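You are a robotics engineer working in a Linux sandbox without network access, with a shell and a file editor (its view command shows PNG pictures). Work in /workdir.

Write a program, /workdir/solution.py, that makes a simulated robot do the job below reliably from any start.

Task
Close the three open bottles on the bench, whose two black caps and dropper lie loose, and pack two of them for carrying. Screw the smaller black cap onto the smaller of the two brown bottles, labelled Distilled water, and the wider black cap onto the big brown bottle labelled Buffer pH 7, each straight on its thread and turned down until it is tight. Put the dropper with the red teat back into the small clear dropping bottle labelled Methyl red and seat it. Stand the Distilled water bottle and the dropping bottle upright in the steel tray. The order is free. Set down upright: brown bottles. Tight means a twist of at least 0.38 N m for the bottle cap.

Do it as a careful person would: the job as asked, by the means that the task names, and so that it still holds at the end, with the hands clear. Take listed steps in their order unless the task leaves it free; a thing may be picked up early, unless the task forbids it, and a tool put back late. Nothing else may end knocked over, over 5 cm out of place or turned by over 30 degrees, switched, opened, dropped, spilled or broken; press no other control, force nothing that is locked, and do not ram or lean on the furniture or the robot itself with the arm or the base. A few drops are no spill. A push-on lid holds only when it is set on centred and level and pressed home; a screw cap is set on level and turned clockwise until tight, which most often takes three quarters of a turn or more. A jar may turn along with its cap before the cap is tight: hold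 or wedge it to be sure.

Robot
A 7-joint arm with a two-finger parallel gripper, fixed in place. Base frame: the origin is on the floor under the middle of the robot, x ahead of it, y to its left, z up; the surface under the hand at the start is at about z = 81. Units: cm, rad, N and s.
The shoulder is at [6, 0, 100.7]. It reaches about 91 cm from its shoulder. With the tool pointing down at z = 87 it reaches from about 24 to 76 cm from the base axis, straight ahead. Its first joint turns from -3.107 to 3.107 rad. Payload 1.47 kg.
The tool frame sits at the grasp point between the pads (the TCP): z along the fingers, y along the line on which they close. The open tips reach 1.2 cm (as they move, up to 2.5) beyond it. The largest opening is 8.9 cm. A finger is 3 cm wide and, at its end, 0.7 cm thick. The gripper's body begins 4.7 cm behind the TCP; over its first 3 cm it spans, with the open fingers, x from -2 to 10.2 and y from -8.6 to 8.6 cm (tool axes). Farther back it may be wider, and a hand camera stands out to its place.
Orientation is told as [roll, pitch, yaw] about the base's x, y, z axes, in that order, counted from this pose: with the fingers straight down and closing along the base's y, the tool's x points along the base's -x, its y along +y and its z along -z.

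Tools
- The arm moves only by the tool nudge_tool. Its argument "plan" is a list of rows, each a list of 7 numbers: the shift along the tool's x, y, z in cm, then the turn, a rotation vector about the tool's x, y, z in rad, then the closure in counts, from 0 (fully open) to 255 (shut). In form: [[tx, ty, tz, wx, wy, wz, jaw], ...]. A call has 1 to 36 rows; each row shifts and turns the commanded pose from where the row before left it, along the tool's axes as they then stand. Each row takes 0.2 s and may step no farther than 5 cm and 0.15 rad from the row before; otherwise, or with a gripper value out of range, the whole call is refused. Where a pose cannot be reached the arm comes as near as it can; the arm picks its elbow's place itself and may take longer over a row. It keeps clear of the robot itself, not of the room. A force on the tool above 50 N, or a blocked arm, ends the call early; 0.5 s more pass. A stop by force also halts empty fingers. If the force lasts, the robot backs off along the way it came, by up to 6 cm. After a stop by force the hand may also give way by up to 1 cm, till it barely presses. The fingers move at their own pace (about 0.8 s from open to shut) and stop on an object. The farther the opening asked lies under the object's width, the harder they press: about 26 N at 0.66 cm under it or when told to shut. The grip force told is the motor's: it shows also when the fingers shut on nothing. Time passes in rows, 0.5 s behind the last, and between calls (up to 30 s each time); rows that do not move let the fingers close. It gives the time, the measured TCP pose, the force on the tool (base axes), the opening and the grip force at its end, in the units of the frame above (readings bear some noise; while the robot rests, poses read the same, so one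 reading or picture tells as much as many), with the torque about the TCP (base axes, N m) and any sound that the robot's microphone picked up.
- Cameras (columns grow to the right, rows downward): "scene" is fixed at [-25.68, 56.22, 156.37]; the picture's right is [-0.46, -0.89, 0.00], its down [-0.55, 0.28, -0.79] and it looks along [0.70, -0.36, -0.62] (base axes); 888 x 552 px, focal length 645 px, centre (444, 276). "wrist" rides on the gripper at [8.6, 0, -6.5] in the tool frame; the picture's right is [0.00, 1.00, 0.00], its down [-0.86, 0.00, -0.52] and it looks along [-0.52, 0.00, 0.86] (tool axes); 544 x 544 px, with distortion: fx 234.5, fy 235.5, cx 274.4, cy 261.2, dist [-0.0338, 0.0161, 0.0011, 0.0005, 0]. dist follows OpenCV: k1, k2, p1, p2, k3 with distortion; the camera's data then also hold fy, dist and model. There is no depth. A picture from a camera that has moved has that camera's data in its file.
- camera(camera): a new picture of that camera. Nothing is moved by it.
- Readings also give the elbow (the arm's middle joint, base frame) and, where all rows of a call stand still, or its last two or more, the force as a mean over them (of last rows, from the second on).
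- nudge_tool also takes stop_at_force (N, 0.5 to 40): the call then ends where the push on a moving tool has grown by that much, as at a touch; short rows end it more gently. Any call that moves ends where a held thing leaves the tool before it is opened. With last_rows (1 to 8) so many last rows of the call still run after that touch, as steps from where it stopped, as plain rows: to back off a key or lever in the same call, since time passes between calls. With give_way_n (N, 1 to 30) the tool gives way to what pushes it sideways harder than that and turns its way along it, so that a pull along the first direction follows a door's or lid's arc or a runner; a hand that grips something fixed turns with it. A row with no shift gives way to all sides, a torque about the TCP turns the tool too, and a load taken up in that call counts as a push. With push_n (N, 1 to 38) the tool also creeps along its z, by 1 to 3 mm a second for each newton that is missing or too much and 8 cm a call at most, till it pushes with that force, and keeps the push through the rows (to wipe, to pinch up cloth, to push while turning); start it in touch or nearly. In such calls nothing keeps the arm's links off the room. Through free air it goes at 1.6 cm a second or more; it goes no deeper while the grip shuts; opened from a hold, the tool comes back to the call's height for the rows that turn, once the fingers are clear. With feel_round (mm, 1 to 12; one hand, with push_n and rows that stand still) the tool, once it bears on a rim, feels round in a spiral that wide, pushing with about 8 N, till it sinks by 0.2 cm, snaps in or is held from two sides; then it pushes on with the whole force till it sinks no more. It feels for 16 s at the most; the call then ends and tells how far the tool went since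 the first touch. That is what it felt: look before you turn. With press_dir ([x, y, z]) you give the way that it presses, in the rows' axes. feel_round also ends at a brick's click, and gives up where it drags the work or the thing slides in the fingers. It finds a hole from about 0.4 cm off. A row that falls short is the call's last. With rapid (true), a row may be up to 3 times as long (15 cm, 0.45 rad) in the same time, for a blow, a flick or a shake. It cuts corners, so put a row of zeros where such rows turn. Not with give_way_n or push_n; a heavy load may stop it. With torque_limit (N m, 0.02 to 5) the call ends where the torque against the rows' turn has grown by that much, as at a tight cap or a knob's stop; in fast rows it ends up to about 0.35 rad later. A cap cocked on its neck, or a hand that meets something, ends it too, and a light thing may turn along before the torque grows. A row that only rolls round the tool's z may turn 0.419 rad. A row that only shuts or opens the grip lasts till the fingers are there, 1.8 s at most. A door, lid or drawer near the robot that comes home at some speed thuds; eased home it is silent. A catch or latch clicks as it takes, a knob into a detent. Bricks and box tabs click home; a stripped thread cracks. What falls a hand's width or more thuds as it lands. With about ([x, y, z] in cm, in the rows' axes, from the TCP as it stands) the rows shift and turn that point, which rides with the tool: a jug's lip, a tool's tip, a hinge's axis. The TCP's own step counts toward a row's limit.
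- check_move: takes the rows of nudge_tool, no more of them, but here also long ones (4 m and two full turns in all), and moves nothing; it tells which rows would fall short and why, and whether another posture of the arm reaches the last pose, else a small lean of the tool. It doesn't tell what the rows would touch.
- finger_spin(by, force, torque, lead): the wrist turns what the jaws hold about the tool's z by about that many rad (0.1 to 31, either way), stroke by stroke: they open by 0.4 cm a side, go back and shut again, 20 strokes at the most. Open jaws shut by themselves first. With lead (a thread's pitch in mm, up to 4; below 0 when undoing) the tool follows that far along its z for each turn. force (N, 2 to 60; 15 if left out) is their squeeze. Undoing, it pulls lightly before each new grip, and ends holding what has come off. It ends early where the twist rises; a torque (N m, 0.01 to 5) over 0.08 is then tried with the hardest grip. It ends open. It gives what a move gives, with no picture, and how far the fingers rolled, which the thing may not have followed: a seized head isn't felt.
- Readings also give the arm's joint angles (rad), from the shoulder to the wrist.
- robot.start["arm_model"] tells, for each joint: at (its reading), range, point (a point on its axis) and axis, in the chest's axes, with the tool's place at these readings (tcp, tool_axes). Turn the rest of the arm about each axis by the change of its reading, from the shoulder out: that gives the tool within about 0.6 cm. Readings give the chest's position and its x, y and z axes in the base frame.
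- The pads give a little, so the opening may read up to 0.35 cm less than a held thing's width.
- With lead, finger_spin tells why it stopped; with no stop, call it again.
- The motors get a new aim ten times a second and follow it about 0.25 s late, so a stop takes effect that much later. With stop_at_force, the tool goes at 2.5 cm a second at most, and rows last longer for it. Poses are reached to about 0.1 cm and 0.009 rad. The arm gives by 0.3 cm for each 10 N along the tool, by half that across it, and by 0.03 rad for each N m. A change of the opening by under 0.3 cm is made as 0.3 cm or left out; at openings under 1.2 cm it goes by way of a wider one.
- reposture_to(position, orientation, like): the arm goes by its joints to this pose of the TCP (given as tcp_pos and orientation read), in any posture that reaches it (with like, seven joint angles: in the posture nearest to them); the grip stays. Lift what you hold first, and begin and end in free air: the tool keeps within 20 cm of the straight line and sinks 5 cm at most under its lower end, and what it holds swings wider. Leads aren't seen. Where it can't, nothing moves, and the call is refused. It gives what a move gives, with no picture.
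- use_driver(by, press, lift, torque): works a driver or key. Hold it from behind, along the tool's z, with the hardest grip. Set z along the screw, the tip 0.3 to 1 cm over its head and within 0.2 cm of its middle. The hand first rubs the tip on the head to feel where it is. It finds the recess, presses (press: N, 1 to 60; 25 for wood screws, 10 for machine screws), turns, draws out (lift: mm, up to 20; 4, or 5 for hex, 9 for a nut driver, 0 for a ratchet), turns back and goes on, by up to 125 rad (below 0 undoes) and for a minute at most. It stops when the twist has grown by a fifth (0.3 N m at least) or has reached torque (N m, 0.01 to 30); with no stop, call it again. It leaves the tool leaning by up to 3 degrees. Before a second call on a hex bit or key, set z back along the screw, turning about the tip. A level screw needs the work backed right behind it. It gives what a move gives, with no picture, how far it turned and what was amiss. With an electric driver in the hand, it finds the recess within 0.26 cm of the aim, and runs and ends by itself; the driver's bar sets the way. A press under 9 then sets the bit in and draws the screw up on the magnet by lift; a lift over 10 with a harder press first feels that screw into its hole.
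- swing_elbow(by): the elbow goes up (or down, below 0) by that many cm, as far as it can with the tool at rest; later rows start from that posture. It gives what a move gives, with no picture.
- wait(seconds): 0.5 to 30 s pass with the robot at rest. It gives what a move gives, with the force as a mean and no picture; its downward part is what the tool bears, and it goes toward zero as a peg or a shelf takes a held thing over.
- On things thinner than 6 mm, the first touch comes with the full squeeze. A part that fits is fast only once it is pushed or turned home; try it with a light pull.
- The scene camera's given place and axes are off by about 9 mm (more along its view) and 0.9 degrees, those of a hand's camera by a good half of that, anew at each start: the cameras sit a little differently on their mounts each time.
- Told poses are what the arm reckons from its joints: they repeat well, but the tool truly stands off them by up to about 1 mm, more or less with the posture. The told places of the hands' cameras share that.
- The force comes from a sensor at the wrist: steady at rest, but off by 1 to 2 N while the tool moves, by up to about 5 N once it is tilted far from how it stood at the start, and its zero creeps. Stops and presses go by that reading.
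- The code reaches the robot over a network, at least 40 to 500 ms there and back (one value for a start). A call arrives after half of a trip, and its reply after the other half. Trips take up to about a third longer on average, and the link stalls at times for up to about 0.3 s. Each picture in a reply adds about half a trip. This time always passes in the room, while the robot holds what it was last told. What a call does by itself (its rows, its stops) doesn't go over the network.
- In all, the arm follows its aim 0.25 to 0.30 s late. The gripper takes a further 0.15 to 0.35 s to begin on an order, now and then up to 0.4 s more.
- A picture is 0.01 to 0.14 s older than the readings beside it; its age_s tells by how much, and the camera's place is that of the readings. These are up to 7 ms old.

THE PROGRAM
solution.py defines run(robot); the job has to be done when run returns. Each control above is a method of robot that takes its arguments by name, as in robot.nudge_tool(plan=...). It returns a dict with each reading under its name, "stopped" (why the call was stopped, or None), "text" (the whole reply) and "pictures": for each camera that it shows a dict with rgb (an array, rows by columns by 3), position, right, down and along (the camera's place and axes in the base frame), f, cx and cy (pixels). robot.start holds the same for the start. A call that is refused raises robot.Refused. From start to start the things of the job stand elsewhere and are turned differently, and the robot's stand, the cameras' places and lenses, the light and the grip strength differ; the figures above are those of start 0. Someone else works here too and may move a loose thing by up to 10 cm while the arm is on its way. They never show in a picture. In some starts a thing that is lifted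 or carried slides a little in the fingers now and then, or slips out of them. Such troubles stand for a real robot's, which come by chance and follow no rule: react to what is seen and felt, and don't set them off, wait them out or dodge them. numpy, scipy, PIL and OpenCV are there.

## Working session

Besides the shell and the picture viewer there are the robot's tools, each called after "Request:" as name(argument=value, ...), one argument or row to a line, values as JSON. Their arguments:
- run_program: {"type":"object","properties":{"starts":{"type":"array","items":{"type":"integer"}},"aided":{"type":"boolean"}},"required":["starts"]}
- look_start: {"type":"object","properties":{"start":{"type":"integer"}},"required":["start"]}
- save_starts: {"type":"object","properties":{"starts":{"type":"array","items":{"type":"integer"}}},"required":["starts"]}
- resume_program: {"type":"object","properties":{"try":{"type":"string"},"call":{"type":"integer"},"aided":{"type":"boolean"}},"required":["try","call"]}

Start 0 reads:
t: 0.0
tcp_pos: [36.54, 27.85, 122.23]
orientation: [0.002, 0.0, -0.002]
wrist_force: [0.0, 0.0, 0.0]
moment: [0.0, 0.0, 0.0]
width: 8.89
finger_force: 0.1
joint angles: [0.735, -0.086, 0.003, 1.388, 0.002, 1.838, -2.402]
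elbow: [8.0, 1.8, 130.28]
chest position: [-0.0, -0.0, 100.7]
chest axes: [[1.0, 0.0004, 0.0], [-0.0004, 1.0, 0.0], [0.0, 0.0, 1.0]]
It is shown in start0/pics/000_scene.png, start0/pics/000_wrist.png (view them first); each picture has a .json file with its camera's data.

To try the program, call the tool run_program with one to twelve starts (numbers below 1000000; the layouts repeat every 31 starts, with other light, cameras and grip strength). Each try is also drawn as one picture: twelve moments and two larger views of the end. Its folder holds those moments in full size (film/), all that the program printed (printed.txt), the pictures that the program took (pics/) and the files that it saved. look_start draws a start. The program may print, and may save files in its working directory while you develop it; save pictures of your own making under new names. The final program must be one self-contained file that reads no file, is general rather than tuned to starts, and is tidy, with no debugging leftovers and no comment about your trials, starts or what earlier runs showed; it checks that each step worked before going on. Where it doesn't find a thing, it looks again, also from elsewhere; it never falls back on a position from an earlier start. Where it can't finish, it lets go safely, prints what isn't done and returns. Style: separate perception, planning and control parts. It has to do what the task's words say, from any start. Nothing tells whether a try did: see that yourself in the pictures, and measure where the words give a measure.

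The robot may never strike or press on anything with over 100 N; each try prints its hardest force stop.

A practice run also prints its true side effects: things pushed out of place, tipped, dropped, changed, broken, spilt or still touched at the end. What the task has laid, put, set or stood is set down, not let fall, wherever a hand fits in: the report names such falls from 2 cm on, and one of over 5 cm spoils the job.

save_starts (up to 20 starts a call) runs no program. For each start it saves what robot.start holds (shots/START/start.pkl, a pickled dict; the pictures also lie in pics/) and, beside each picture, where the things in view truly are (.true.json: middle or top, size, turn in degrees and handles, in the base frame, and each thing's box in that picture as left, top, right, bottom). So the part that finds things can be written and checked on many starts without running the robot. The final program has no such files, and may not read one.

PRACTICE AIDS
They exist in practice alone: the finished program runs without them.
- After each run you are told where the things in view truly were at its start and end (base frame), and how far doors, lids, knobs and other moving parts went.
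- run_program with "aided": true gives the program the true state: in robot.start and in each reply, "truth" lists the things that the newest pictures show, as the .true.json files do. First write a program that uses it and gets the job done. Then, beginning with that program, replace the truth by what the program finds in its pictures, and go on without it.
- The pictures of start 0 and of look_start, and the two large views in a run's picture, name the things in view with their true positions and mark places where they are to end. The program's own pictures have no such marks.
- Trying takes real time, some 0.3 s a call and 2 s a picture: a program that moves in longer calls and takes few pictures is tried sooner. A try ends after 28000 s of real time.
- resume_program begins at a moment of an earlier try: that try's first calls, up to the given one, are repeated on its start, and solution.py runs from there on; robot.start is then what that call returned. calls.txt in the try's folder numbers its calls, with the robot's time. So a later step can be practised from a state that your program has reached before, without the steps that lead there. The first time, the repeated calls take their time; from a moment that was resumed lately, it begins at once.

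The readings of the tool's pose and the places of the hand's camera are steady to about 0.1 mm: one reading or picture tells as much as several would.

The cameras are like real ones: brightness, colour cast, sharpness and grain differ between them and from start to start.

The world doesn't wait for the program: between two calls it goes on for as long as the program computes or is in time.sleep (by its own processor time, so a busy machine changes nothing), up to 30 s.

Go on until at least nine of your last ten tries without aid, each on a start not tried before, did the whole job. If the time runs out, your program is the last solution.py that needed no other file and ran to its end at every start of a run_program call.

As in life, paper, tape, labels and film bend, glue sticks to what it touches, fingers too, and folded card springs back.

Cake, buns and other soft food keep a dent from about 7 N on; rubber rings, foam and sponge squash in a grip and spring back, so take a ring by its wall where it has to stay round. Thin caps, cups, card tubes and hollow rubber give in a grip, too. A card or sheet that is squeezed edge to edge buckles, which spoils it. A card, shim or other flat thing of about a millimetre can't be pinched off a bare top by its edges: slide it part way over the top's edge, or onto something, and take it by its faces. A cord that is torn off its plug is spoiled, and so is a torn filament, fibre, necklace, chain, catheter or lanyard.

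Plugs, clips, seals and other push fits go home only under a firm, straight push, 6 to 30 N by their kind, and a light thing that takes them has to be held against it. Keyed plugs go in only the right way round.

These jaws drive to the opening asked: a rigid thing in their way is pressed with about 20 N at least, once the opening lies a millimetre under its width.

```bash
cd /workdir; ls -laR . | head -50; cat start0/pics/*.json; nproc; free -g; python3 -c "import numpy, scipy, cv2, PIL; print(numpy.__version__, scipy.__version__, cv2.__version__, PIL.__version__)"; python3 --version; pip list 2>/dev/null
```

```text
.:
total 16
drwxr-xr-x  4 agent agent 4096 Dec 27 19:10 .
drwxr-xr-x 22 root  root  4096 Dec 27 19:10 ..
drwxr-xr-x  2 agent agent 4096 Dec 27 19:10 pics
drwxr-xr-x  3 agent agent 4096 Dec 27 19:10 start0

./pics:
total 8
drwxr-xr-x 2 agent agent 4096 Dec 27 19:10 .
drwxr-xr-x 4 agent agent 4096 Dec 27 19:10 ..

./start0:
total 12
drwxr-xr-x 3 agent agent 4096 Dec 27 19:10 .
drwxr-xr-x 4 agent agent 4096 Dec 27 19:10 ..
drwxr-xr-x 2 agent agent 4096 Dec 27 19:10 pics

./start0/pics:
total 1000
drwxr-xr-x 2 agent agent   4096 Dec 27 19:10 .
drwxr-xr-x 3 agent agent   4096 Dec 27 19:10 ..
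-rw-r--r-- 1 agent agent    196 Jan  1  1970 000_scene.json
-rw-r--r-- 1 agent agent 631012 Jan  1  1970 000_scene.png
-rw-r--r-- 1 agent agent    269 Jan  1  1970 000_wrist.json
-rw-r--r-- 1 agent agent 371902 Jan  1  1970 000_wrist.png
{"position": [-25.68, 56.22, 156.37], "right": [-0.4607, -0.8876, 0.0], "down": [-0.5476, 0.2842, -0.787], "along": [0.6985, -0.3625, -0.617], "f": 644.8, "cx": 444.0, "cy": 276.0, "age_s": 0.082}{"position": [27.89, 27.82, 128.7], "right": [0.0036, 1.0, 0.0016], "down": [0.8561, -0.004, 0.5168], "along": [0.5168, -0.0005, -0.8561], "f": 234.5, "cx": 274.4, "cy": 261.2, "fy": 235.5, "dist": [-0.0338, 0.0161, 0.0011, 0.0005, 0], "model": "radial", "age_s": 0.07}2
               total        used        free      shared  buff/cache   available
Mem:               3           0           3           0           0           3
Swap:              0           0           0
2.3.5 1.16.1 4.12.0 12.3.0
Python 3.13.15
```

View /workdir/start0/pics/000_scene.png

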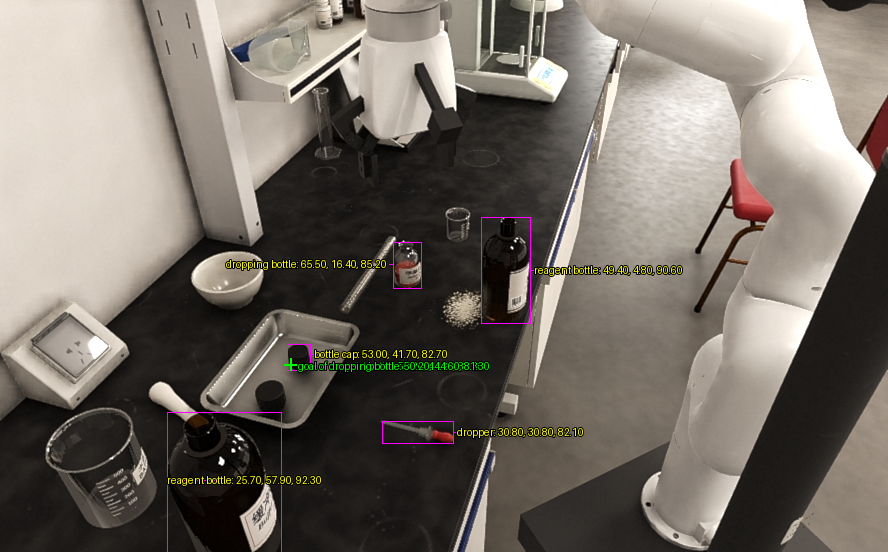

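View /workdir/start0/pics/000_wrist.png

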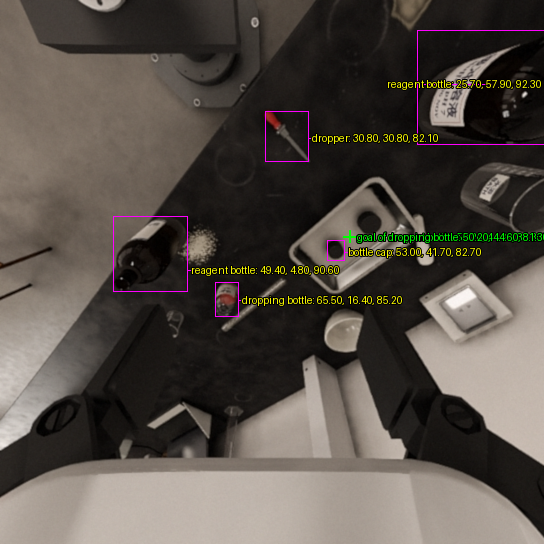

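Request:
save_starts(
  starts=[0,1,2,3,4,5,6,7,8,9,10,11,12,13,14,15,16,17,18,19],
)

```text
shots/0: start.pkl, pics/000_scene.true.json, pics/000_wrist.true.json
shots/1: start.pkl, pics/000_scene.true.json, pics/000_wrist.true.json
shots/2: start.pkl, pics/000_scene.true.json, pics/000_wrist.true.json
shots/3: start.pkl, pics/000_scene.true.json, pics/000_wrist.true.json
shots/4: start.pkl, pics/000_scene.true.json, pics/000_wrist.true.json
shots/5: start.pkl, pics/000_scene.true.json, pics/000_wrist.true.json
shots/6: start.pkl, pics/000_scene.true.json, pics/000_wrist.true.json
shots/7: start.pkl, pics/000_scene.true.json, pics/000_wrist.true.json
shots/8: start.pkl, pics/000_scene.true.json, pics/000_wrist.true.json
shots/9: start.pkl, pics/000_scene.true.json, pics/000_wrist.true.json
shots/10: start.pkl, pics/000_scene.true.json, pics/000_wrist.true.json
shots/11: start.pkl, pics/000_scene.true.json, pics/000_wrist.true.json
shots/12: start.pkl, pics/000_scene.true.json, pics/000_wrist.true.json
shots/13: start.pkl, pics/000_scene.true.json, pics/000_wrist.true.json
shots/14: start.pkl, pics/000_scene.true.json, pics/000_wrist.true.json
shots/15: start.pkl, pics/000_scene.true.json, pics/000_wrist.true.json
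shots/16: start.pkl, pics/000_scene.true.json, pics/000_wrist.true.json
shots/17: start.pkl, pics/000_scene.true.json, pics/000_wrist.true.json
shots/18: start.pkl, pics/000_scene.true.json, pics/000_wrist.true.json
shots/19: start.pkl, pics/000_scene.true.json, pics/000_wrist.true.json
```

```bash
cd /workdir; ls -R shots/0; cat shots/0/pics/*.true.json; python3 -c "
import pickle
d=pickle.load(open('shots/0/start.pkl','rb'))
for k,v in d.items():
    if k=='pictures':
        for c,p in v.items(): print(c,{a:(b if a!='rgb' else b.shape) for a,b in p.items()})
    else: print(k,':',v)
"
```

```text
shots/0:
pics
start.pkl

shots/0/pics:
000_scene.json
000_scene.png
000_scene.true.json
000_wrist.json
000_wrist.png
000_wrist.true.json
{"time_s": 0.0, "things": [{"name": "reagent bottle", "centre": [49.4, 4.8, 90.6], "size": [8.0, 8.0, 19.2], "yaw": -28.0, "tilt": 0, "foot_top_z": [81.0, 100.2], "box": [481, 217, 530, 323]}, {"name": "reagent bottle", "centre": [25.7, 57.9, 92.3], "size": [10.0, 10.0, 22.7], "yaw": -21.0, "tilt": 0, "foot_top_z": [81.0, 103.7], "box": [167, 412, 281, 552]}, {"name": "dropping bottle", "centre": [65.5, 16.4, 85.2], "size": [5.1, 5.1, 8.4], "yaw": -77.0, "tilt": 0, "foot_top_z": [81.0, 89.4], "box": [393, 242, 421, 288]}, {"name": "steel tray", "top": [50.2, 44.6, 81.3], "size": [17.0, 11.0], "yaw": -45.0}, {"name": "dropper", "centre": [30.8, 30.8, 82.1], "size": [2.2, 2.2, 11.1], "yaw": -45.0, "tilt": 90, "foot_top_z": [81.0, 83.2], "box": [382, 421, 453, 443]}, {"name": "bottle cap", "centre": [53.0, 41.7, 82.7], "size": [3.4, 3.4, 2.7], "yaw": -45.0, "tilt": 0, "foot_top_z": [81.4, 84.1], "box": [287, 344, 310, 370]}]}{"time_s": 0.0, "things": [{"name": "reagent bottle", "centre": [49.4, 4.8, 90.6], "size": [8.0, 8.0, 19.2], "yaw": -28.0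, "tilt": 0, "foot_top_z": [81.0, 100.2], "box": [113, 216, 187, 291]}, {"name": "reagent bottle", "centre": [25.7, 57.9, 92.3], "size": [10.0, 10.0, 22.7], "yaw": -21.0, "tilt": 0, "foot_top_z": [81.0, 103.7], "box": [417, 30, 565, 144]}, {"name": "dropping bottle", "centre": [65.5, 16.4, 85.2], "size": [5.1, 5.1, 8.4], "yaw": -77.0, "tilt": 0, "foot_top_z": [81.0, 89.4], "box": [215, 282, 238, 316]}, {"name": "steel tray", "top": [50.2, 44.6, 81.3], "size": [17.0, 11.0], "yaw": -45.0}, {"name": "dropper", "centre": [30.8, 30.8, 82.1], "size": [2.2, 2.2, 11.1], "yaw": -45.0, "tilt": 90, "foot_top_z": [81.0, 83.2], "box": [265, 111, 308, 161]}, {"name": "bottle cap", "centre": [53.0, 41.7, 82.7], "size": [3.4, 3.4, 2.7], "yaw": -45.0, "tilt": 0, "foot_top_z": [81.4, 84.1], "box": [327, 240, 344, 260]}]}stopped : None
text : t: 0.0
tcp_pos: [36.54, 27.85, 122.23]
orientation: [0.002, 0.0, -0.002]
wrist_force: [0.0, 0.0, 0.0]
moment: [0.0, 0.0, 0.0]
width: 8.89
finger_force: 0.1
joint angles: [0.735, -0.086, 0.003, 1.388, 0.002, 1.838, -2.402]
elbow: [8.0, 1.8, 130.28]
chest position: [-0.0, -0.0, 100.7]
chest axes: [[1.0, 0.0004, 0.0], [-0.0004, 1.0, 0.0], [0.0, 0.0, 1.0]]
t : 0.0
tcp_pos : [36.54, 27.85, 122.23]
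orientation : [0.002, 0.0, -0.002]
wrist_force : [0.0, 0.0, 0.0]
moment : [0.0, 0.0, 0.0]
width : 8.89
finger_force : 0.1
joint angles : [0.735, -0.086, 0.003, 1.388, 0.002, 1.838, -2.402]
elbow : [8.0, 1.8, 130.28]
chest position : [-0.0, -0.0, 100.7]
chest axes : [[1.0, 0.0004, 0.0], [-0.0004, 1.0, 0.0], [0.0, 0.0, 1.0]]
scene {'position': array([-25.68,  56.22, 156.37]), 'right': array([-0.4607, -0.8876,  0.    ]), 'down': array([-0.5476,  0.2842, -0.787 ]), 'along': array([ 0.6985, -0.3625, -0.617 ]), 'f': 644.8, 'cx': 444.0, 'cy': 276.0, 'age_s': 0.082, 'rgb': (552, 888, 3)}
wrist {'position': array([ 27.89,  27.82, 128.7 ]), 'right': array([0.0036, 1.    , 0.0016]), 'down': array([ 0.8561, -0.004 ,  0.5168]), 'along': array([ 5.168e-01, -5.000e-04, -8.561e-01]), 'f': 234.5, 'cx': 274.4, 'cy': 261.2, 'fy': 235.5, 'dist': array([-0.0338,  0.0161,  0.0011,  0.0005,  0.    ]), 'model': 'radial', 'age_s': 0.07, 'rgb': (544, 544, 3)}
arm_model : {'at': [0.73443, -0.0857, 0.00349, 1.38823, 0.00157, 1.83731, -2.4014], 'range': [[-3.05433, 3.05433], [-2.02458, 2.05949], [-3.05433, 3.05433], [-0.05236, 3.15905], [-3.05433, 3.05433], [-1.65806, 3.10669], [-3.05433, 3.05433]], 'point': [[6.0, 0.0, 0.0], [6.0, 0.0, 0.0], [4.14, -1.68, 29.19], [8.01, 1.84, 29.64], [30.92, 22.68, 46.19], [30.92, 22.68, 46.19], [36.54, 27.81, 36.51]], 'axis': [[0.0, 0.0, 1.0], [-0.6702, 0.7422, 0.0], [-0.0635, -0.0573, 0.9963], [-0.6728, 0.7399, -0.0003], [0.7133, 0.6487, 0.2651], [-0.6731, 0.7396, 0.0012], [0.0005, 0.0021, -1.0]], 'slides': [False, False, False, False, False, False, False], 'tcp': [36.55, 27.85, 21.53], 'tool_axes': [[-1.0, 0.0019, -0.0005], [0.0019, 1.0, 0.0021], [0.0005, 0.0021, -1.0]]}
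```

Request:
save_starts(
  starts=[20,21,22,23,24,25,26,27,28,29,30],
)

```text
shots/20: start.pkl, pics/000_scene.true.json, pics/000_wrist.true.json
shots/21: start.pkl, pics/000_scene.true.json, pics/000_wrist.true.json
shots/22: start.pkl, pics/000_scene.true.json, pics/000_wrist.true.json
shots/23: start.pkl, pics/000_scene.true.json, pics/000_wrist.true.json
shots/24: start.pkl, pics/000_scene.true.json, pics/000_wrist.true.json
shots/25: start.pkl, pics/000_scene.true.json, pics/000_wrist.true.json
shots/26: start.pkl, pics/000_scene.true.json, pics/000_wrist.true.json
shots/27: start.pkl, pics/000_scene.true.json, pics/000_wrist.true.json
shots/28: start.pkl, pics/000_scene.true.json, pics/000_wrist.true.json
shots/29: start.pkl, pics/000_scene.true.json, pics/000_wrist.true.json
shots/30: start.pkl, pics/000_scene.true.json, pics/000_wrist.true.json
```

```bash
cd /workdir; cat > tools_list.py <<'E'
import json,pickle,glob,sys
import numpy as np
for s in range(31):
    try: d=pickle.load(open(f'shots/{s}/start.pkl','rb'))
    except: continue
    print('---',s,d['tcp_pos'],d['orientation'],d['joint angles'],d['chest position'],d['pictures']['scene']['position'],d['pictures']['scene']['f'])
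    seen=[]
    for c in ('scene','wrist'):
        for t in json.load(open(f'shots/{s}/pics/000_{c}.true.json'))['things']:
            k=(t['name'],tuple(t.get('centre',t.get('top'))))
            if k in seen: continue
            seen.append(k)
            print('  ',c,t['name'],t.get('centre',t.get('top')),t['size'],t['yaw'],t.get('tilt'),t.get('foot_top_z'))
E
python3 tools_list.py
```

```text
--- 0 [36.54, 27.85, 122.23] [0.002, 0.0, -0.002] [0.735, -0.086, 0.003, 1.388, 0.002, 1.838, -2.402] [-0.0, -0.0, 100.7] [-25.68  56.22 156.37] 644.8
   scene reagent bottle [49.4, 4.8, 90.6] [8.0, 8.0, 19.2] -28.0 0 [81.0, 100.2]
   scene reagent bottle [25.7, 57.9, 92.3] [10.0, 10.0, 22.7] -21.0 0 [81.0, 103.7]
   scene dropping bottle [65.5, 16.4, 85.2] [5.1, 5.1, 8.4] -77.0 0 [81.0, 89.4]
   scene steel tray [50.2, 44.6, 81.3] [17.0, 11.0] -45.0 None None
   scene dropper [30.8, 30.8, 82.1] [2.2, 2.2, 11.1] -45.0 90 [81.0, 83.2]
   scene bottle cap [53.0, 41.7, 82.7] [3.4, 3.4, 2.7] -45.0 0 [81.4, 84.1]
--- 1 [40.5, 22.47, 123.41] [0.002, -0.004, -0.002] [0.572, -0.07, 0.005, 1.333, 0.0, 1.874, -2.562] [-0.01, 0.0, 100.7] [ 87.09  48.63 172.54] 670.9
   scene reagent bottle [49.1, 12.9, 90.6] [8.0, 8.0, 19.2] -180.0 0 [81.0, 100.2]
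   scene reagent bottle [18.7, 62.3, 92.3] [10.0, 10.0, 22.7] 84.0 0 [81.0, 103.7]
   scene dropping bottle [33.2, 36.6, 85.2] [5.1, 5.1, 8.4] 122.0 0 [81.0, 89.4]
   scene steel tray [46.7, 55.2, 81.3] [17.0, 11.0] -45.0 None None
--- 2 [9.67, 41.83, 120.81] [0.0, 0.0, 0.002] [1.45, -0.087, 0.03, 1.435, 0.002, 1.792, -1.663] [0.01, -0.01, 100.7] [ 89.52  31.07 159.42] 585.6
   scene reagent bottle [37.3, 40.0, 90.6] [8.0, 8.0, 19.2] 180.0 0 [81.0, 100.2]
   scene reagent bottle [19.7, 73.5, 92.3] [10.0, 10.0, 22.7] -21.0 0 [81.0, 103.7]
   scene dropping bottle [55.1, 28.7, 85.2] [5.1, 5.1, 8.4] 13.0 0 [81.0, 89.4]
   scene steel tray [46.6, 55.2, 81.3] [17.0, 11.0] -45.0 None None
   scene dropper [27.3, 41.4, 82.1] [2.2, 2.2, 11.1] -45.0 90 [81.0, 83.2]
--- 3 [39.26, 24.43, 122.78] [0.0, 0.0, 0.002] [0.78, -0.077, -0.134, 1.358, -0.01, 1.859, -2.499] [0.0, 0.01, 100.7] [-18.96  77.8  149.95] 758.3
   scene reagent bottle [47.7, 12.3, 90.6] [8.0, 8.0, 19.2] -34.0 0 [81.0, 100.2]
   scene reagent bottle [27.6, 48.2, 92.3] [10.0, 10.0, 22.7] 70.0 0 [81.0, 103.7]
   scene dropping bottle [73.9, 36.9, 85.2] [5.1, 5.1, 8.4] -154.0 0 [81.0, 89.4]
   scene steel tray [53.7, 48.1, 81.3] [17.0, 11.0] -45.0 None None
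   scene dropper [34.3, 34.4, 82.1] [2.2, 2.2, 11.1] -45.0 90 [81.0, 83.2]
--- 4 [12.04, 37.76, 123.43] [0.0, 0.0, 0.0] [1.372, -0.168, 0.033, 1.435, 0.005, 1.874, -1.735] [-0.0, 0.02, 100.69] [ 88.6   -5.5  146.65] 699.4
   scene reagent bottle [41.2, 20.4, 90.6] [8.0, 8.0, 19.2] 142.0 0 [81.0, 100.2]
   scene reagent bottle [15.8, 69.7, 92.3] [10.0, 10.0, 22.7] 95.0 0 [81.0, 103.7]
   scene dropping bottle [63.8, 49.8, 85.2] [5.1, 5.1, 8.4] 56.0 0 [81.0, 89.4]
   scene steel tray [46.7, 55.2, 81.3] [17.0, 11.0] -45.0 None None
   scene dropper [27.3, 41.4, 82.1] [2.2, 2.2, 11.1] -45.0 90 [81.0, 83.2]
--- 5 [18.71, 30.66, 118.94] [0.0, 0.0, 0.0] [1.169, -0.403, 0.005, 1.789, 0.002, 1.756, -1.965] [-0.0, 0.01, 100.69] [ 96.91  18.99 158.35] 758.3
   scene reagent bottle [33.8, 21.7, 90.6] [8.0, 8.0, 19.2] -106.0 0 [81.0, 100.2]
   scene reagent bottle [12.4, 61.1, 92.3] [10.0, 10.0, 22.7] 124.0 0 [81.0, 103.7]
   scene dropping bottle [46.9, 5.5, 85.2] [5.1, 5.1, 8.4] 51.0 0 [81.0, 89.4]
   scene steel tray [46.6, 48.1, 81.3] [17.0, 11.0] -45.0 None None
   scene dropper [27.3, 34.4, 82.1] [2.2, 2.2, 11.1] -45.0 90 [81.0, 83.2]
--- 6 [12.96, 41.24, 120.61] [-0.002, 0.0, 0.002] [1.395, -0.094, 0.009, 1.447, 0.0, 1.791, -1.74] [0.0, -0.01, 100.7] [ 70.97 -38.22 148.79] 551.9
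   scene reagent bottle [39.9, 18.0, 90.6] [8.0, 8.0, 19.2] 69.0 0 [81.0, 100.2]
   scene reagent bottle [14.4, 45.0, 92.3] [10.0, 10.0, 22.7] 9.0 0 [81.0, 103.7]
   scene dropping bottle [63.6, 0.3, 85.2] [5.1, 5.1, 8.4] 48.0 0 [81.0, 89.4]
   scene steel tray [50.2, 44.6, 81.3] [17.0, 11.0] -45.0 None None
   scene dropper [30.8, 30.8, 82.1] [2.2, 2.2, 11.1] -45.0 90 [81.0, 83.2]
--- 7 [16.44, 27.51, 127.66] [0.0, 0.0, 0.002] [1.171, -0.356, 0.023, 1.459, 0.009, 2.037, -1.946] [0.01, -0.0, 100.71] [ 66.96 -27.27 155.44] 631.3
   scene reagent bottle [52.5, 9.8, 90.6] [8.0, 8.0, 19.2] 148.0 0 [81.0, 100.2]
   scene reagent bottle [18.6, 51.2, 92.3] [10.0, 10.0, 22.7] 144.0 0 [81.0, 103.7]
   scene dropping bottle [30.8, 19.9, 85.2] [5.1, 5.1, 8.4] -156.0 0 [81.0, 89.4]
   scene steel tray [46.6, 48.1, 81.3] [17.0, 11.0] -45.0 None None
--- 8 [13.74, 36.65, 123.23] [0.0, 0.0, 0.0] [1.33, -0.199, 0.026, 1.471, 0.005, 1.868, -1.785] [0.02, -0.0, 100.71] [-44.51 104.23 174.8 ] 758.3
   scene reagent bottle [42.0, 17.6, 90.6] [8.0, 8.0, 19.2] 135.0 0 [81.0, 100.2]
   scene reagent bottle [11.6, 51.0, 92.3] [10.0, 10.0, 22.7] -69.0 0 [81.0, 103.7]
   scene dropping bottle [32.0, 27.4, 85.2] [5.1, 5.1, 8.4] -157.0 0 [81.0, 89.4]
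   scene steel tray [46.6, 55.2, 81.3] [17.0, 11.0] -45.0 None None
   scene dropper [27.3, 41.4, 82.1] [2.2, 2.2, 11.1] -45.0 90 [81.0, 83.2]
--- 9 [41.89, 8.44, 118.77] [0.0, 0.0, 0.0] [1.386, -0.487, -0.782, 1.679, -0.346, 1.808, -2.56] [-0.0, 0.0, 100.71] [ 90.33  12.13 162.79] 651.4
   scene reagent bottle [63.2, 10.6, 90.6] [8.0, 8.0, 19.2] 149.0 0 [81.0, 100.2]
   scene reagent bottle [14.8, 42.4, 92.3] [10.0, 10.0, 22.7] 129.0 0 [81.0, 103.7]
   scene dropping bottle [37.5, 27.9, 85.2] [5.1, 5.1, 8.4] 101.0 0 [81.0, 89.4]
   scene steel tray [46.7, 41.0, 81.3] [17.0, 11.0] -45.0 None None
   scene dropper [27.3, 27.3, 82.1] [2.2, 2.2, 11.1] -45.0 90 [81.0, 83.2]
--- 10 [44.95, 24.71, 119.89] [0.0, 0.0, 0.002] [0.51, 0.051, 0.058, 1.306, -0.003, 1.785, -2.574] [-0.01, -0.01, 100.71] [ 18.87  75.66 166.84] 572.3
   scene reagent bottle [41.8, 9.6, 90.6] [8.0, 8.0, 19.2] 59.0 0 [81.0, 100.2]
   scene reagent bottle [22.9, 53.6, 92.3] [10.0, 10.0, 22.7] -78.0 0 [81.0, 103.7]
   scene dropping bottle [60.2, 13.0, 85.2] [5.1, 5.1, 8.4] -44.0 0 [81.0, 89.4]
   scene steel tray [43.1, 44.6, 81.3] [17.0, 11.0] -45.0 None None
   scene bottle cap [45.9, 41.7, 82.7] [3.4, 3.4, 2.7] -45.0 0 [81.4, 84.1]
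   scene comparison tube [62.9, 22.3, 82.0] [2.1, 2.1, 23.5] -135.0 90 [80.7, 83.3]
   scene steel tray [43.1, 44.6, 83.1] [22.0, 16.0, 4.2] -45.0 0 [81.0, 85.2]
   scene bottle cap [39.6, 48.1, 82.7] [4.3, 4.3, 2.7] -45.0 0 [81.4, 84.1]
   scene dropper [23.7, 30.8, 82.1] [2.2, 2.2, 11.1] -45.0 90 [81.0, 83.2]
--- 11 [14.39, 28.61, 127.1] [0.0, 0.002, 0.0] [1.272, -0.356, 0.007, 1.48, 0.003, 2.019, -1.861] [-0.0, 0.01, 100.72] [-43.83  63.81 144.54] 758.3
   scene reagent bottle [37.1, 17.2, 90.6] [8.0, 8.0, 19.2] -112.0 0 [81.0, 100.2]
   scene reagent bottle [23.4, 63.6, 92.3] [10.0, 10.0, 22.7] -51.0 0 [81.0, 103.7]
   scene dropping bottle [32.6, 28.8, 85.2] [5.1, 5.1, 8.4] -103.0 0 [81.0, 89.4]
   scene steel tray [43.1, 51.6, 81.3] [17.0, 11.0] -45.0 None None
--- 12 [7.34, 36.37, 124.39] [0.0, 0.004, -0.004] [1.508, -0.209, 0.017, 1.445, 0.007, 1.908, -1.609] [-0.01, 0.01, 100.72] [ 70.89  18.32 168.47] 539.3
   scene reagent bottle [31.4, 28.1, 90.6] [8.0, 8.0, 19.2] 15.0 0 [81.0, 100.2]
   scene reagent bottle [8.6, 45.9, 92.3] [10.0, 10.0, 22.7] 74.0 0 [81.0, 103.7]
   scene dropping bottle [53.1, 25.2, 85.2] [5.1, 5.1, 8.4] 50.0 0 [81.0, 89.4]
   scene steel tray [43.1, 51.6, 81.3] [17.0, 11.0] -45.0 None None
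   scene dropper [23.8, 37.9, 82.1] [2.2, 2.2, 11.1] -45.0 90 [81.0, 83.2]
--- 13 [33.98, 20.72, 125.03] [0.0, 0.0, 0.003] [0.852, -0.253, -0.161, 1.459, -0.042, 1.932, -2.463] [0.01, 0.01, 100.72] [-24.64  61.81 174.88] 639.4
   scene reagent bottle [26.7, 20.7, 90.6] [8.0, 8.0, 19.2] -161.0 0 [81.0, 100.2]
   scene reagent bottle [10.8, 57.5, 92.3] [10.0, 10.0, 22.7] 31.0 0 [81.0, 103.7]
   scene dropping bottle [62.4, 34.4, 85.2] [5.1, 5.1, 8.4] -75.0 0 [81.0, 89.4]
   scene steel tray [39.6, 48.1, 81.3] [17.0, 11.0] -45.0 None None
--- 14 [31.18, 23.66, 125.67] [0.0, 0.0, 0.001] [0.778, -0.243, -0.019, 1.433, -0.005, 1.953, -2.382] [0.01, -0.02, 100.71] [-39.26  54.53 170.84] 698.4
   scene reagent bottle [24.5, 25.1, 90.6] [8.0, 8.0, 19.2] -70.0 0 [81.0, 100.2]
   scene reagent bottle [11.6, 66.8, 92.3] [10.0, 10.0, 22.7] -25.0 0 [81.0, 103.7]
   scene dropping bottle [62.9, 36.8, 85.2] [5.1, 5.1, 8.4] -103.0 0 [81.0, 89.4]
   scene steel tray [39.6, 48.1, 81.3] [17.0, 11.0] -45.0 None None
--- 15 [31.79, 4.23, 122.23] [0.0, 0.0, 0.002] [1.271, -0.752, -0.501, 1.768, -0.375, 2.032, -2.426] [-0.02, -0.02, 100.69] [-19.85  39.55 171.13] 575.2
   scene reagent bottle [47.7, 16.1, 90.6] [8.0, 8.0, 19.2] 56.0 0 [81.0, 100.2]
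   scene reagent bottle [11.2, 48.9, 92.3] [10.0, 10.0, 22.7] -131.0 0 [81.0, 103.7]
   scene dropping bottle [55.4, -0.7, 85.2] [5.1, 5.1, 8.4] 69.0 0 [81.0, 89.4]
   scene steel tray [46.6, 48.1, 81.3] [17.0, 11.0] -45.0 None None
--- 16 [23.46, 35.34, 122.34] [0.0, -0.002, -0.002] [1.103, -0.15, 0.009, 1.452, -0.002, 1.838, -2.028] [-0.01, -0.01, 100.73] [ 85.98   8.23 163.31] 592.0
   scene reagent bottle [49.8, 11.7, 90.6] [8.0, 8.0, 19.2] -55.0 0 [81.0, 100.2]
   scene reagent bottle [21.6, 60.7, 92.3] [10.0, 10.0, 22.7] -22.0 0 [81.0, 103.7]
   scene dropping bottle [59.5, 18.0, 85.2] [5.1, 5.1, 8.4] 1.0 0 [81.0, 89.4]
   scene steel tray [46.7, 48.1, 81.3] [17.0, 11.0] -45.0 None None
   scene dropper [27.3, 34.4, 82.1] [2.2, 2.2, 11.1] -45.0 90 [81.0, 83.2]
--- 17 [38.81, 24.17, 123.06] [0.0, 0.0, 0.002] [0.637, -0.089, -0.002, 1.365, 0.0, 1.866, -2.508] [-0.01, -0.01, 100.73] [ 39.24  85.04 168.21] 614.6
   scene reagent bottle [40.1, 15.6, 90.6] [8.0, 8.0, 19.2] -84.0 0 [81.0, 100.2]
   scene reagent bottle [15.5, 53.2, 92.3] [10.0, 10.0, 22.7] -87.0 0 [81.0, 103.7]
   scene dropping bottle [51.7, 21.3, 85.2] [5.1, 5.1, 8.4] 148.0 0 [81.0, 89.4]
   scene steel tray [46.6, 48.1, 81.3] [17.0, 11.0] -45.0 None None
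   scene dropper [27.3, 34.4, 82.1] [2.2, 2.2, 11.1] -45.0 90 [81.0, 83.2]
--- 18 [20.76, 31.16, 127.81] [0.0, 0.0, 0.0] [1.059, -0.194, 0.054, 1.309, 0.01, 2.026, -2.025] [-0.0, 0.01, 100.7] [ 36.8  -21.67 173.6 ] 712.8
   scene reagent bottle [41.8, 5.6, 90.6] [8.0, 8.0, 19.2] 39.0 0 [81.0, 100.2]
   scene reagent bottle [7.1, 40.5, 92.3] [10.0, 10.0, 22.7] -178.0 0 [81.0, 103.7]
   scene dropping bottle [34.8, 13.6, 85.2] [5.1, 5.1, 8.4] 43.0 0 [81.0, 89.4]
   scene steel tray [43.1, 44.6, 81.3] [17.0, 11.0] -45.0 None None
--- 19 [25.92, 28.36, 122.62] [0.0, 0.0, 0.002] [0.915, -0.3, 0.031, 1.587, 0.01, 1.855, -2.196] [0.0, -0.01, 100.71] [ 85.99  20.2  153.95] 738.6
   scene reagent bottle [51.7, 29.4, 90.6] [8.0, 8.0, 19.2] -48.0 0 [81.0, 100.2]
   scene reagent bottle [6.3, 59.5, 92.3] [10.0, 10.0, 22.7] -150.0 0 [81.0, 103.7]
   scene dropping bottle [31.2, 19.5, 85.2] [5.1, 5.1, 8.4] 121.0 0 [81.0, 89.4]
   scene steel tray [43.1, 51.6, 81.3] [17.0, 11.0] -45.0 None None
   scene dropper [23.7, 37.9, 82.1] [2.2, 2.2, 11.1] -45.0 90 [81.0, 83.2]
--- 20 [28.81, 36.25, 122.21] [0.0, -0.002, 0.002] [0.963, -0.031, 0.045, 1.328, 0.0, 1.845, -2.135] [0.01, 0.02, 100.69] [-35.52  36.72 141.23] 758.3
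   scene reagent bottle [34.7, 29.6, 90.6] [8.0, 8.0, 19.2] -18.0 0 [81.0, 100.2]
   scene reagent bottle [19.0, 52.7, 92.3] [10.0, 10.0, 22.7] -49.0 0 [81.0, 103.7]
   scene dropping bottle [56.6, 19.1, 85.2] [5.1, 5.1, 8.4] -113.0 0 [81.0, 89.4]
   scene steel tray [46.6, 48.1, 81.3] [17.0, 11.0] -45.0 None None
   scene dropper [27.3, 34.4, 82.1] [2.2, 2.2, 11.1] -45.0 90 [81.0, 83.2]
   scene bottle cap [43.1, 51.6, 82.7] [4.3, 4.3, 2.7] -45.0 0 [81.4, 84.1]
--- 21 [38.75, 25.29, 122.91] [-0.002, 0.0, 0.001] [0.689, -0.066, -0.03, 1.346, -0.003, 1.866, -2.484] [0.03, -0.01, 100.7] [ -2.7   98.37 154.78] 755.5
   scene reagent bottle [30.3, 43.5, 90.6] [8.0, 8.0, 19.2] 97.0 0 [81.0, 100.2]
   scene reagent bottle [12.7, 57.4, 92.3] [10.0, 10.0, 22.7] 177.0 0 [81.0, 103.7]
   scene dropping bottle [43.8, 15.4, 85.2] [5.1, 5.1, 8.4] -91.0 0 [81.0, 89.4]
   scene steel tray [50.2, 44.6, 81.3] [17.0, 11.0] -45.0 None None
   scene dropper [30.8, 30.8, 82.1] [2.2, 2.2, 11.1] -45.0 90 [81.0, 83.2]
--- 22 [27.83, 36.97, 123.55] [0.0, 0.0, 0.0] [0.953, 0.002, 0.084, 1.244, 0.0, 1.895, -2.105] [-0.02, -0.02, 100.71] [ 73.58 -13.55 150.91] 722.1
   scene reagent bottle [39.2, 15.4, 90.6] [8.0, 8.0, 19.2] 46.0 0 [81.0, 100.2]
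   scene reagent bottle [4.2, 42.9, 92.3] [10.0, 10.0, 22.7] 151.0 0 [81.0, 103.7]
   scene dropping bottle [45.7, 21.7, 85.2] [5.1, 5.1, 8.4] -142.0 0 [81.0, 89.4]
   scene steel tray [43.1, 44.6, 81.3] [17.0, 11.0] -45.0 None None
   scene dropper [23.7, 30.8, 82.1] [2.2, 2.2, 11.1] -45.0 90 [81.0, 83.2]
   scene bottle cap [39.6, 48.1, 82.7] [4.3, 4.3, 2.7] -45.0 0 [81.4, 84.1]
   scene bottle cap [45.9, 41.7, 82.7] [3.4, 3.4, 2.7] -45.0 0 [81.4, 84.1]
   scene steel tray [43.1, 44.6, 83.1] [22.0, 16.0, 4.2] -45.0 0 [81.0, 85.2]
--- 23 [1.84, 32.01, 127.06] [0.0, 0.0, 0.002] [2.182, -0.307, -0.33, 1.421, -0.108, 2.011, -1.321] [-0.02, -0.0, 100.72] [ 28.16 102.5  163.78] 758.3
   scene reagent bottle [46.5, 33.3, 90.6] [8.0, 8.0, 19.2] 161.0 0 [81.0, 100.2]
   scene reagent bottle [31.3, 64.6, 92.3] [10.0, 10.0, 22.7] 113.0 0 [81.0, 103.7]
   scene dropping bottle [69.4, 44.0, 85.2] [5.1, 5.1, 8.4] 9.0 0 [81.0, 89.4]
   scene steel tray [50.2, 51.6, 81.3] [17.0, 11.0] -45.0 None None
--- 24 [25.72, 38.48, 120.15] [0.0, -0.001, 0.001] [1.059, -0.052, 0.037, 1.417, 0.002, 1.777, -2.047] [-0.01, -0.02, 100.7] [-5.0000e-02  1.0688e+02  1.4644e+02] 694.4
   scene reagent bottle [49.5, 22.9, 90.6] [8.0, 8.0, 19.2] 35.0 0 [81.0, 100.2]
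   scene reagent bottle [14.9, 63.3, 92.3] [10.0, 10.0, 22.7] -85.0 0 [81.0, 103.7]
   scene dropping bottle [37.6, 23.8, 85.2] [5.1, 5.1, 8.4] -42.0 0 [81.0, 89.4]
   scene steel tray [46.7, 55.2, 81.3] [17.0, 11.0] -45.0 None None
   scene dropper [27.3, 41.4, 82.1] [2.2, 2.2, 11.1] -45.0 90 [81.0, 83.2]
--- 25 [29.87, 28.14, 121.88] [0.0, 0.0, 0.0] [0.841, -0.241, 0.019, 1.557, 0.005, 1.826, -2.279] [-0.02, -0.0, 100.7] [ 87.74  30.02 159.53] 673.3
   scene reagent bottle [42.5, 33.4, 90.6] [8.0, 8.0, 19.2] -171.0 0 [81.0, 100.2]
   scene reagent bottle [15.3, 54.5, 92.3] [10.0, 10.0, 22.7] -38.0 0 [81.0, 103.7]
   scene dropping bottle [52.9, 29.0, 85.2] [5.1, 5.1, 8.4] -64.0 0 [81.0, 89.4]
   scene steel tray [50.2, 51.6, 81.3] [17.0, 11.0] -45.0 None None
   scene dropper [30.8, 37.9, 82.1] [2.2, 2.2, 11.1] -45.0 90 [81.0, 83.2]
--- 26 [11.26, 37.49, 120.33] [0.0, 0.0, 0.0] [1.419, -0.232, 0.01, 1.597, 0.002, 1.778, -1.712] [0.0, 0.01, 100.7] [ 59.68 -31.72 155.14] 639.2
   scene reagent bottle [34.6, 30.3, 90.6] [8.0, 8.0, 19.2] -146.0 0 [81.0, 100.2]
   scene reagent bottle [13.1, 57.9, 92.3] [10.0, 10.0, 22.7] -80.0 0 [81.0, 103.7]
   scene dropping bottle [46.2, 6.7, 85.2] [5.1, 5.1, 8.4] -176.0 0 [81.0, 89.4]
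   scene steel tray [39.6, 48.1, 81.3] [17.0, 11.0] -45.0 None None
   scene dropper [20.2, 34.4, 82.1] [2.2, 2.2, 11.1] -45.0 90 [81.0, 83.2]
--- 27 [41.04, 22.66, 119.27] [-0.002, 0.002, -0.002] [0.576, -0.119, -0.002, 1.515, 0.0, 1.747, -2.567] [-0.0, -0.0, 100.7] [ -8.6   75.85 163.45] 758.3
   scene reagent bottle [41.7, 19.7, 90.6] [8.0, 8.0, 19.2] 6.0 0 [81.0, 100.2]
   scene reagent bottle [20.6, 46.8, 92.3] [10.0, 10.0, 22.7] 64.0 0 [81.0, 103.7]
   scene dropping bottle [71.1, 34.5, 85.2] [5.1, 5.1, 8.4] -160.0 0 [81.0, 89.4]
   scene steel tray [46.6, 48.1, 81.3] [17.0, 11.0] -45.0 None None
   scene dropper [27.3, 34.4, 82.1] [2.2, 2.2, 11.1] -45.0 90 [81.0, 83.2]
   scene bottle cap [49.5, 45.3, 82.7] [3.4, 3.4, 2.7] -45.0 0 [81.4, 84.1]
--- 28 [32.26, 22.18, 124.92] [-0.002, 0.0, 0.002] [0.757, -0.265, -0.04, 1.478, -0.012, 1.929, -2.429] [0.0, 0.01, 100.7] [ 46.69 -24.75 171.36] 688.0
   scene reagent bottle [44.1, 5.9, 90.6] [8.0, 8.0, 19.2] 41.0 0 [81.0, 100.2]
   scene reagent bottle [2.6, 44.9, 92.3] [10.0, 10.0, 22.7] 38.0 0 [81.0, 103.7]
   scene dropping bottle [58.8, 2.3, 85.2] [5.1, 5.1, 8.4] 54.0 0 [81.0, 89.4]
   scene steel tray [46.7, 41.0, 81.3] [17.0, 11.0] -45.0 None None
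   scene dropper [27.3, 27.3, 82.1] [2.2, 2.2, 11.1] -45.0 90 [81.0, 83.2]
--- 29 [17.51, 38.09, 117.93] [0.0, 0.0, 0.0] [1.26, -0.202, 0.014, 1.642, 0.002, 1.702, -1.866] [-0.01, -0.01, 100.69] [ 88.96 -45.19 177.81] 758.3
   scene reagent bottle [27.9, 30.5, 90.6] [8.0, 8.0, 19.2] -136.0 0 [81.0, 100.2]
   scene reagent bottle [2.2, 45.9, 92.3] [10.0, 10.0, 22.7] -14.0 0 [81.0, 103.7]
   scene dropping bottle [55.9, 8.5, 85.2] [5.1, 5.1, 8.4] 99.0 0 [81.0, 89.4]
   scene steel tray [39.6, 48.1, 81.3] [17.0, 11.0] -45.0 None None
   scene dropper [20.2, 34.4, 82.1] [2.2, 2.2, 11.1] -45.0 90 [81.0, 83.2]
   scene bottle cap [36.1, 51.6, 82.7] [4.3, 4.3, 2.7] -45.0 0 [81.4, 84.1]
   scene steel tray [39.6, 48.1, 83.1] [22.0, 16.0, 4.2] -45.0 0 [81.0, 85.2]
   scene bottle cap [42.4, 45.3, 82.7] [3.4, 3.4, 2.7] -45.0 0 [81.4, 84.1]
--- 30 [38.73, 5.78, 117.42] [-0.002, 0.0, 0.0] [1.267, -0.625, -0.663, 1.827, -0.38, 1.815, -2.536] [-0.01, 0.01, 100.72] [ -6.89  77.42 175.65] 510.5
   scene reagent bottle [50.5, 13.3, 90.6] [8.0, 8.0, 19.2] 94.0 0 [81.0, 100.2]
   scene reagent bottle [7.3, 60.7, 92.3] [10.0, 10.0, 22.7] 161.0 0 [81.0, 103.7]
   scene dropping bottle [37.7, 39.4, 85.2] [5.1, 5.1, 8.4] 121.0 0 [81.0, 89.4]
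   scene steel tray [46.6, 48.1, 81.3] [17.0, 11.0] -45.0 None None
```

```bash
cd /workdir; mkdir -p view; cat > montage.py <<'E'
import sys,cv2,numpy as np
def montage(files,out,cols,scale=1.0,labels=None):
    ims=[cv2.imread(f) if isinstance(f,str) else f for f in files]
    ims=[cv2.resize(i,None,fx=scale,fy=scale,interpolation=cv2.INTER_AREA if scale<1 else cv2.INTER_CUBIC) for i in ims]
    h=max(i.shape[0] for i in ims); w=max(i.shape[1] for i in ims)
    rows=(len(ims)+cols-1)//cols
    M=np.zeros((rows*h,cols*w,3),np.uint8)
    for k,i in enumerate(ims):
        r,c=divmod(k,cols)
        M[r*h:r*h+i.shape[0],c*w:c*w+i.shape[1]]=i
        if labels: cv2.putText(M,str(labels[k]),(c*w+5,r*h+20),0,0.6,(0,255,255),2)
    cv2.imwrite(out,M)
E
python3 -c "
from montage import *
montage([f'shots/{s}/pics/000_scene.png' for s in range(1,7)],'view/a.png',2,1,list(range(1,7)))
montage([f'shots/{s}/pics/000_wrist.png' for s in range(1,10)],'view/b.png',3,1,list(range(1,10)))
"
```

```text
(no output)
```

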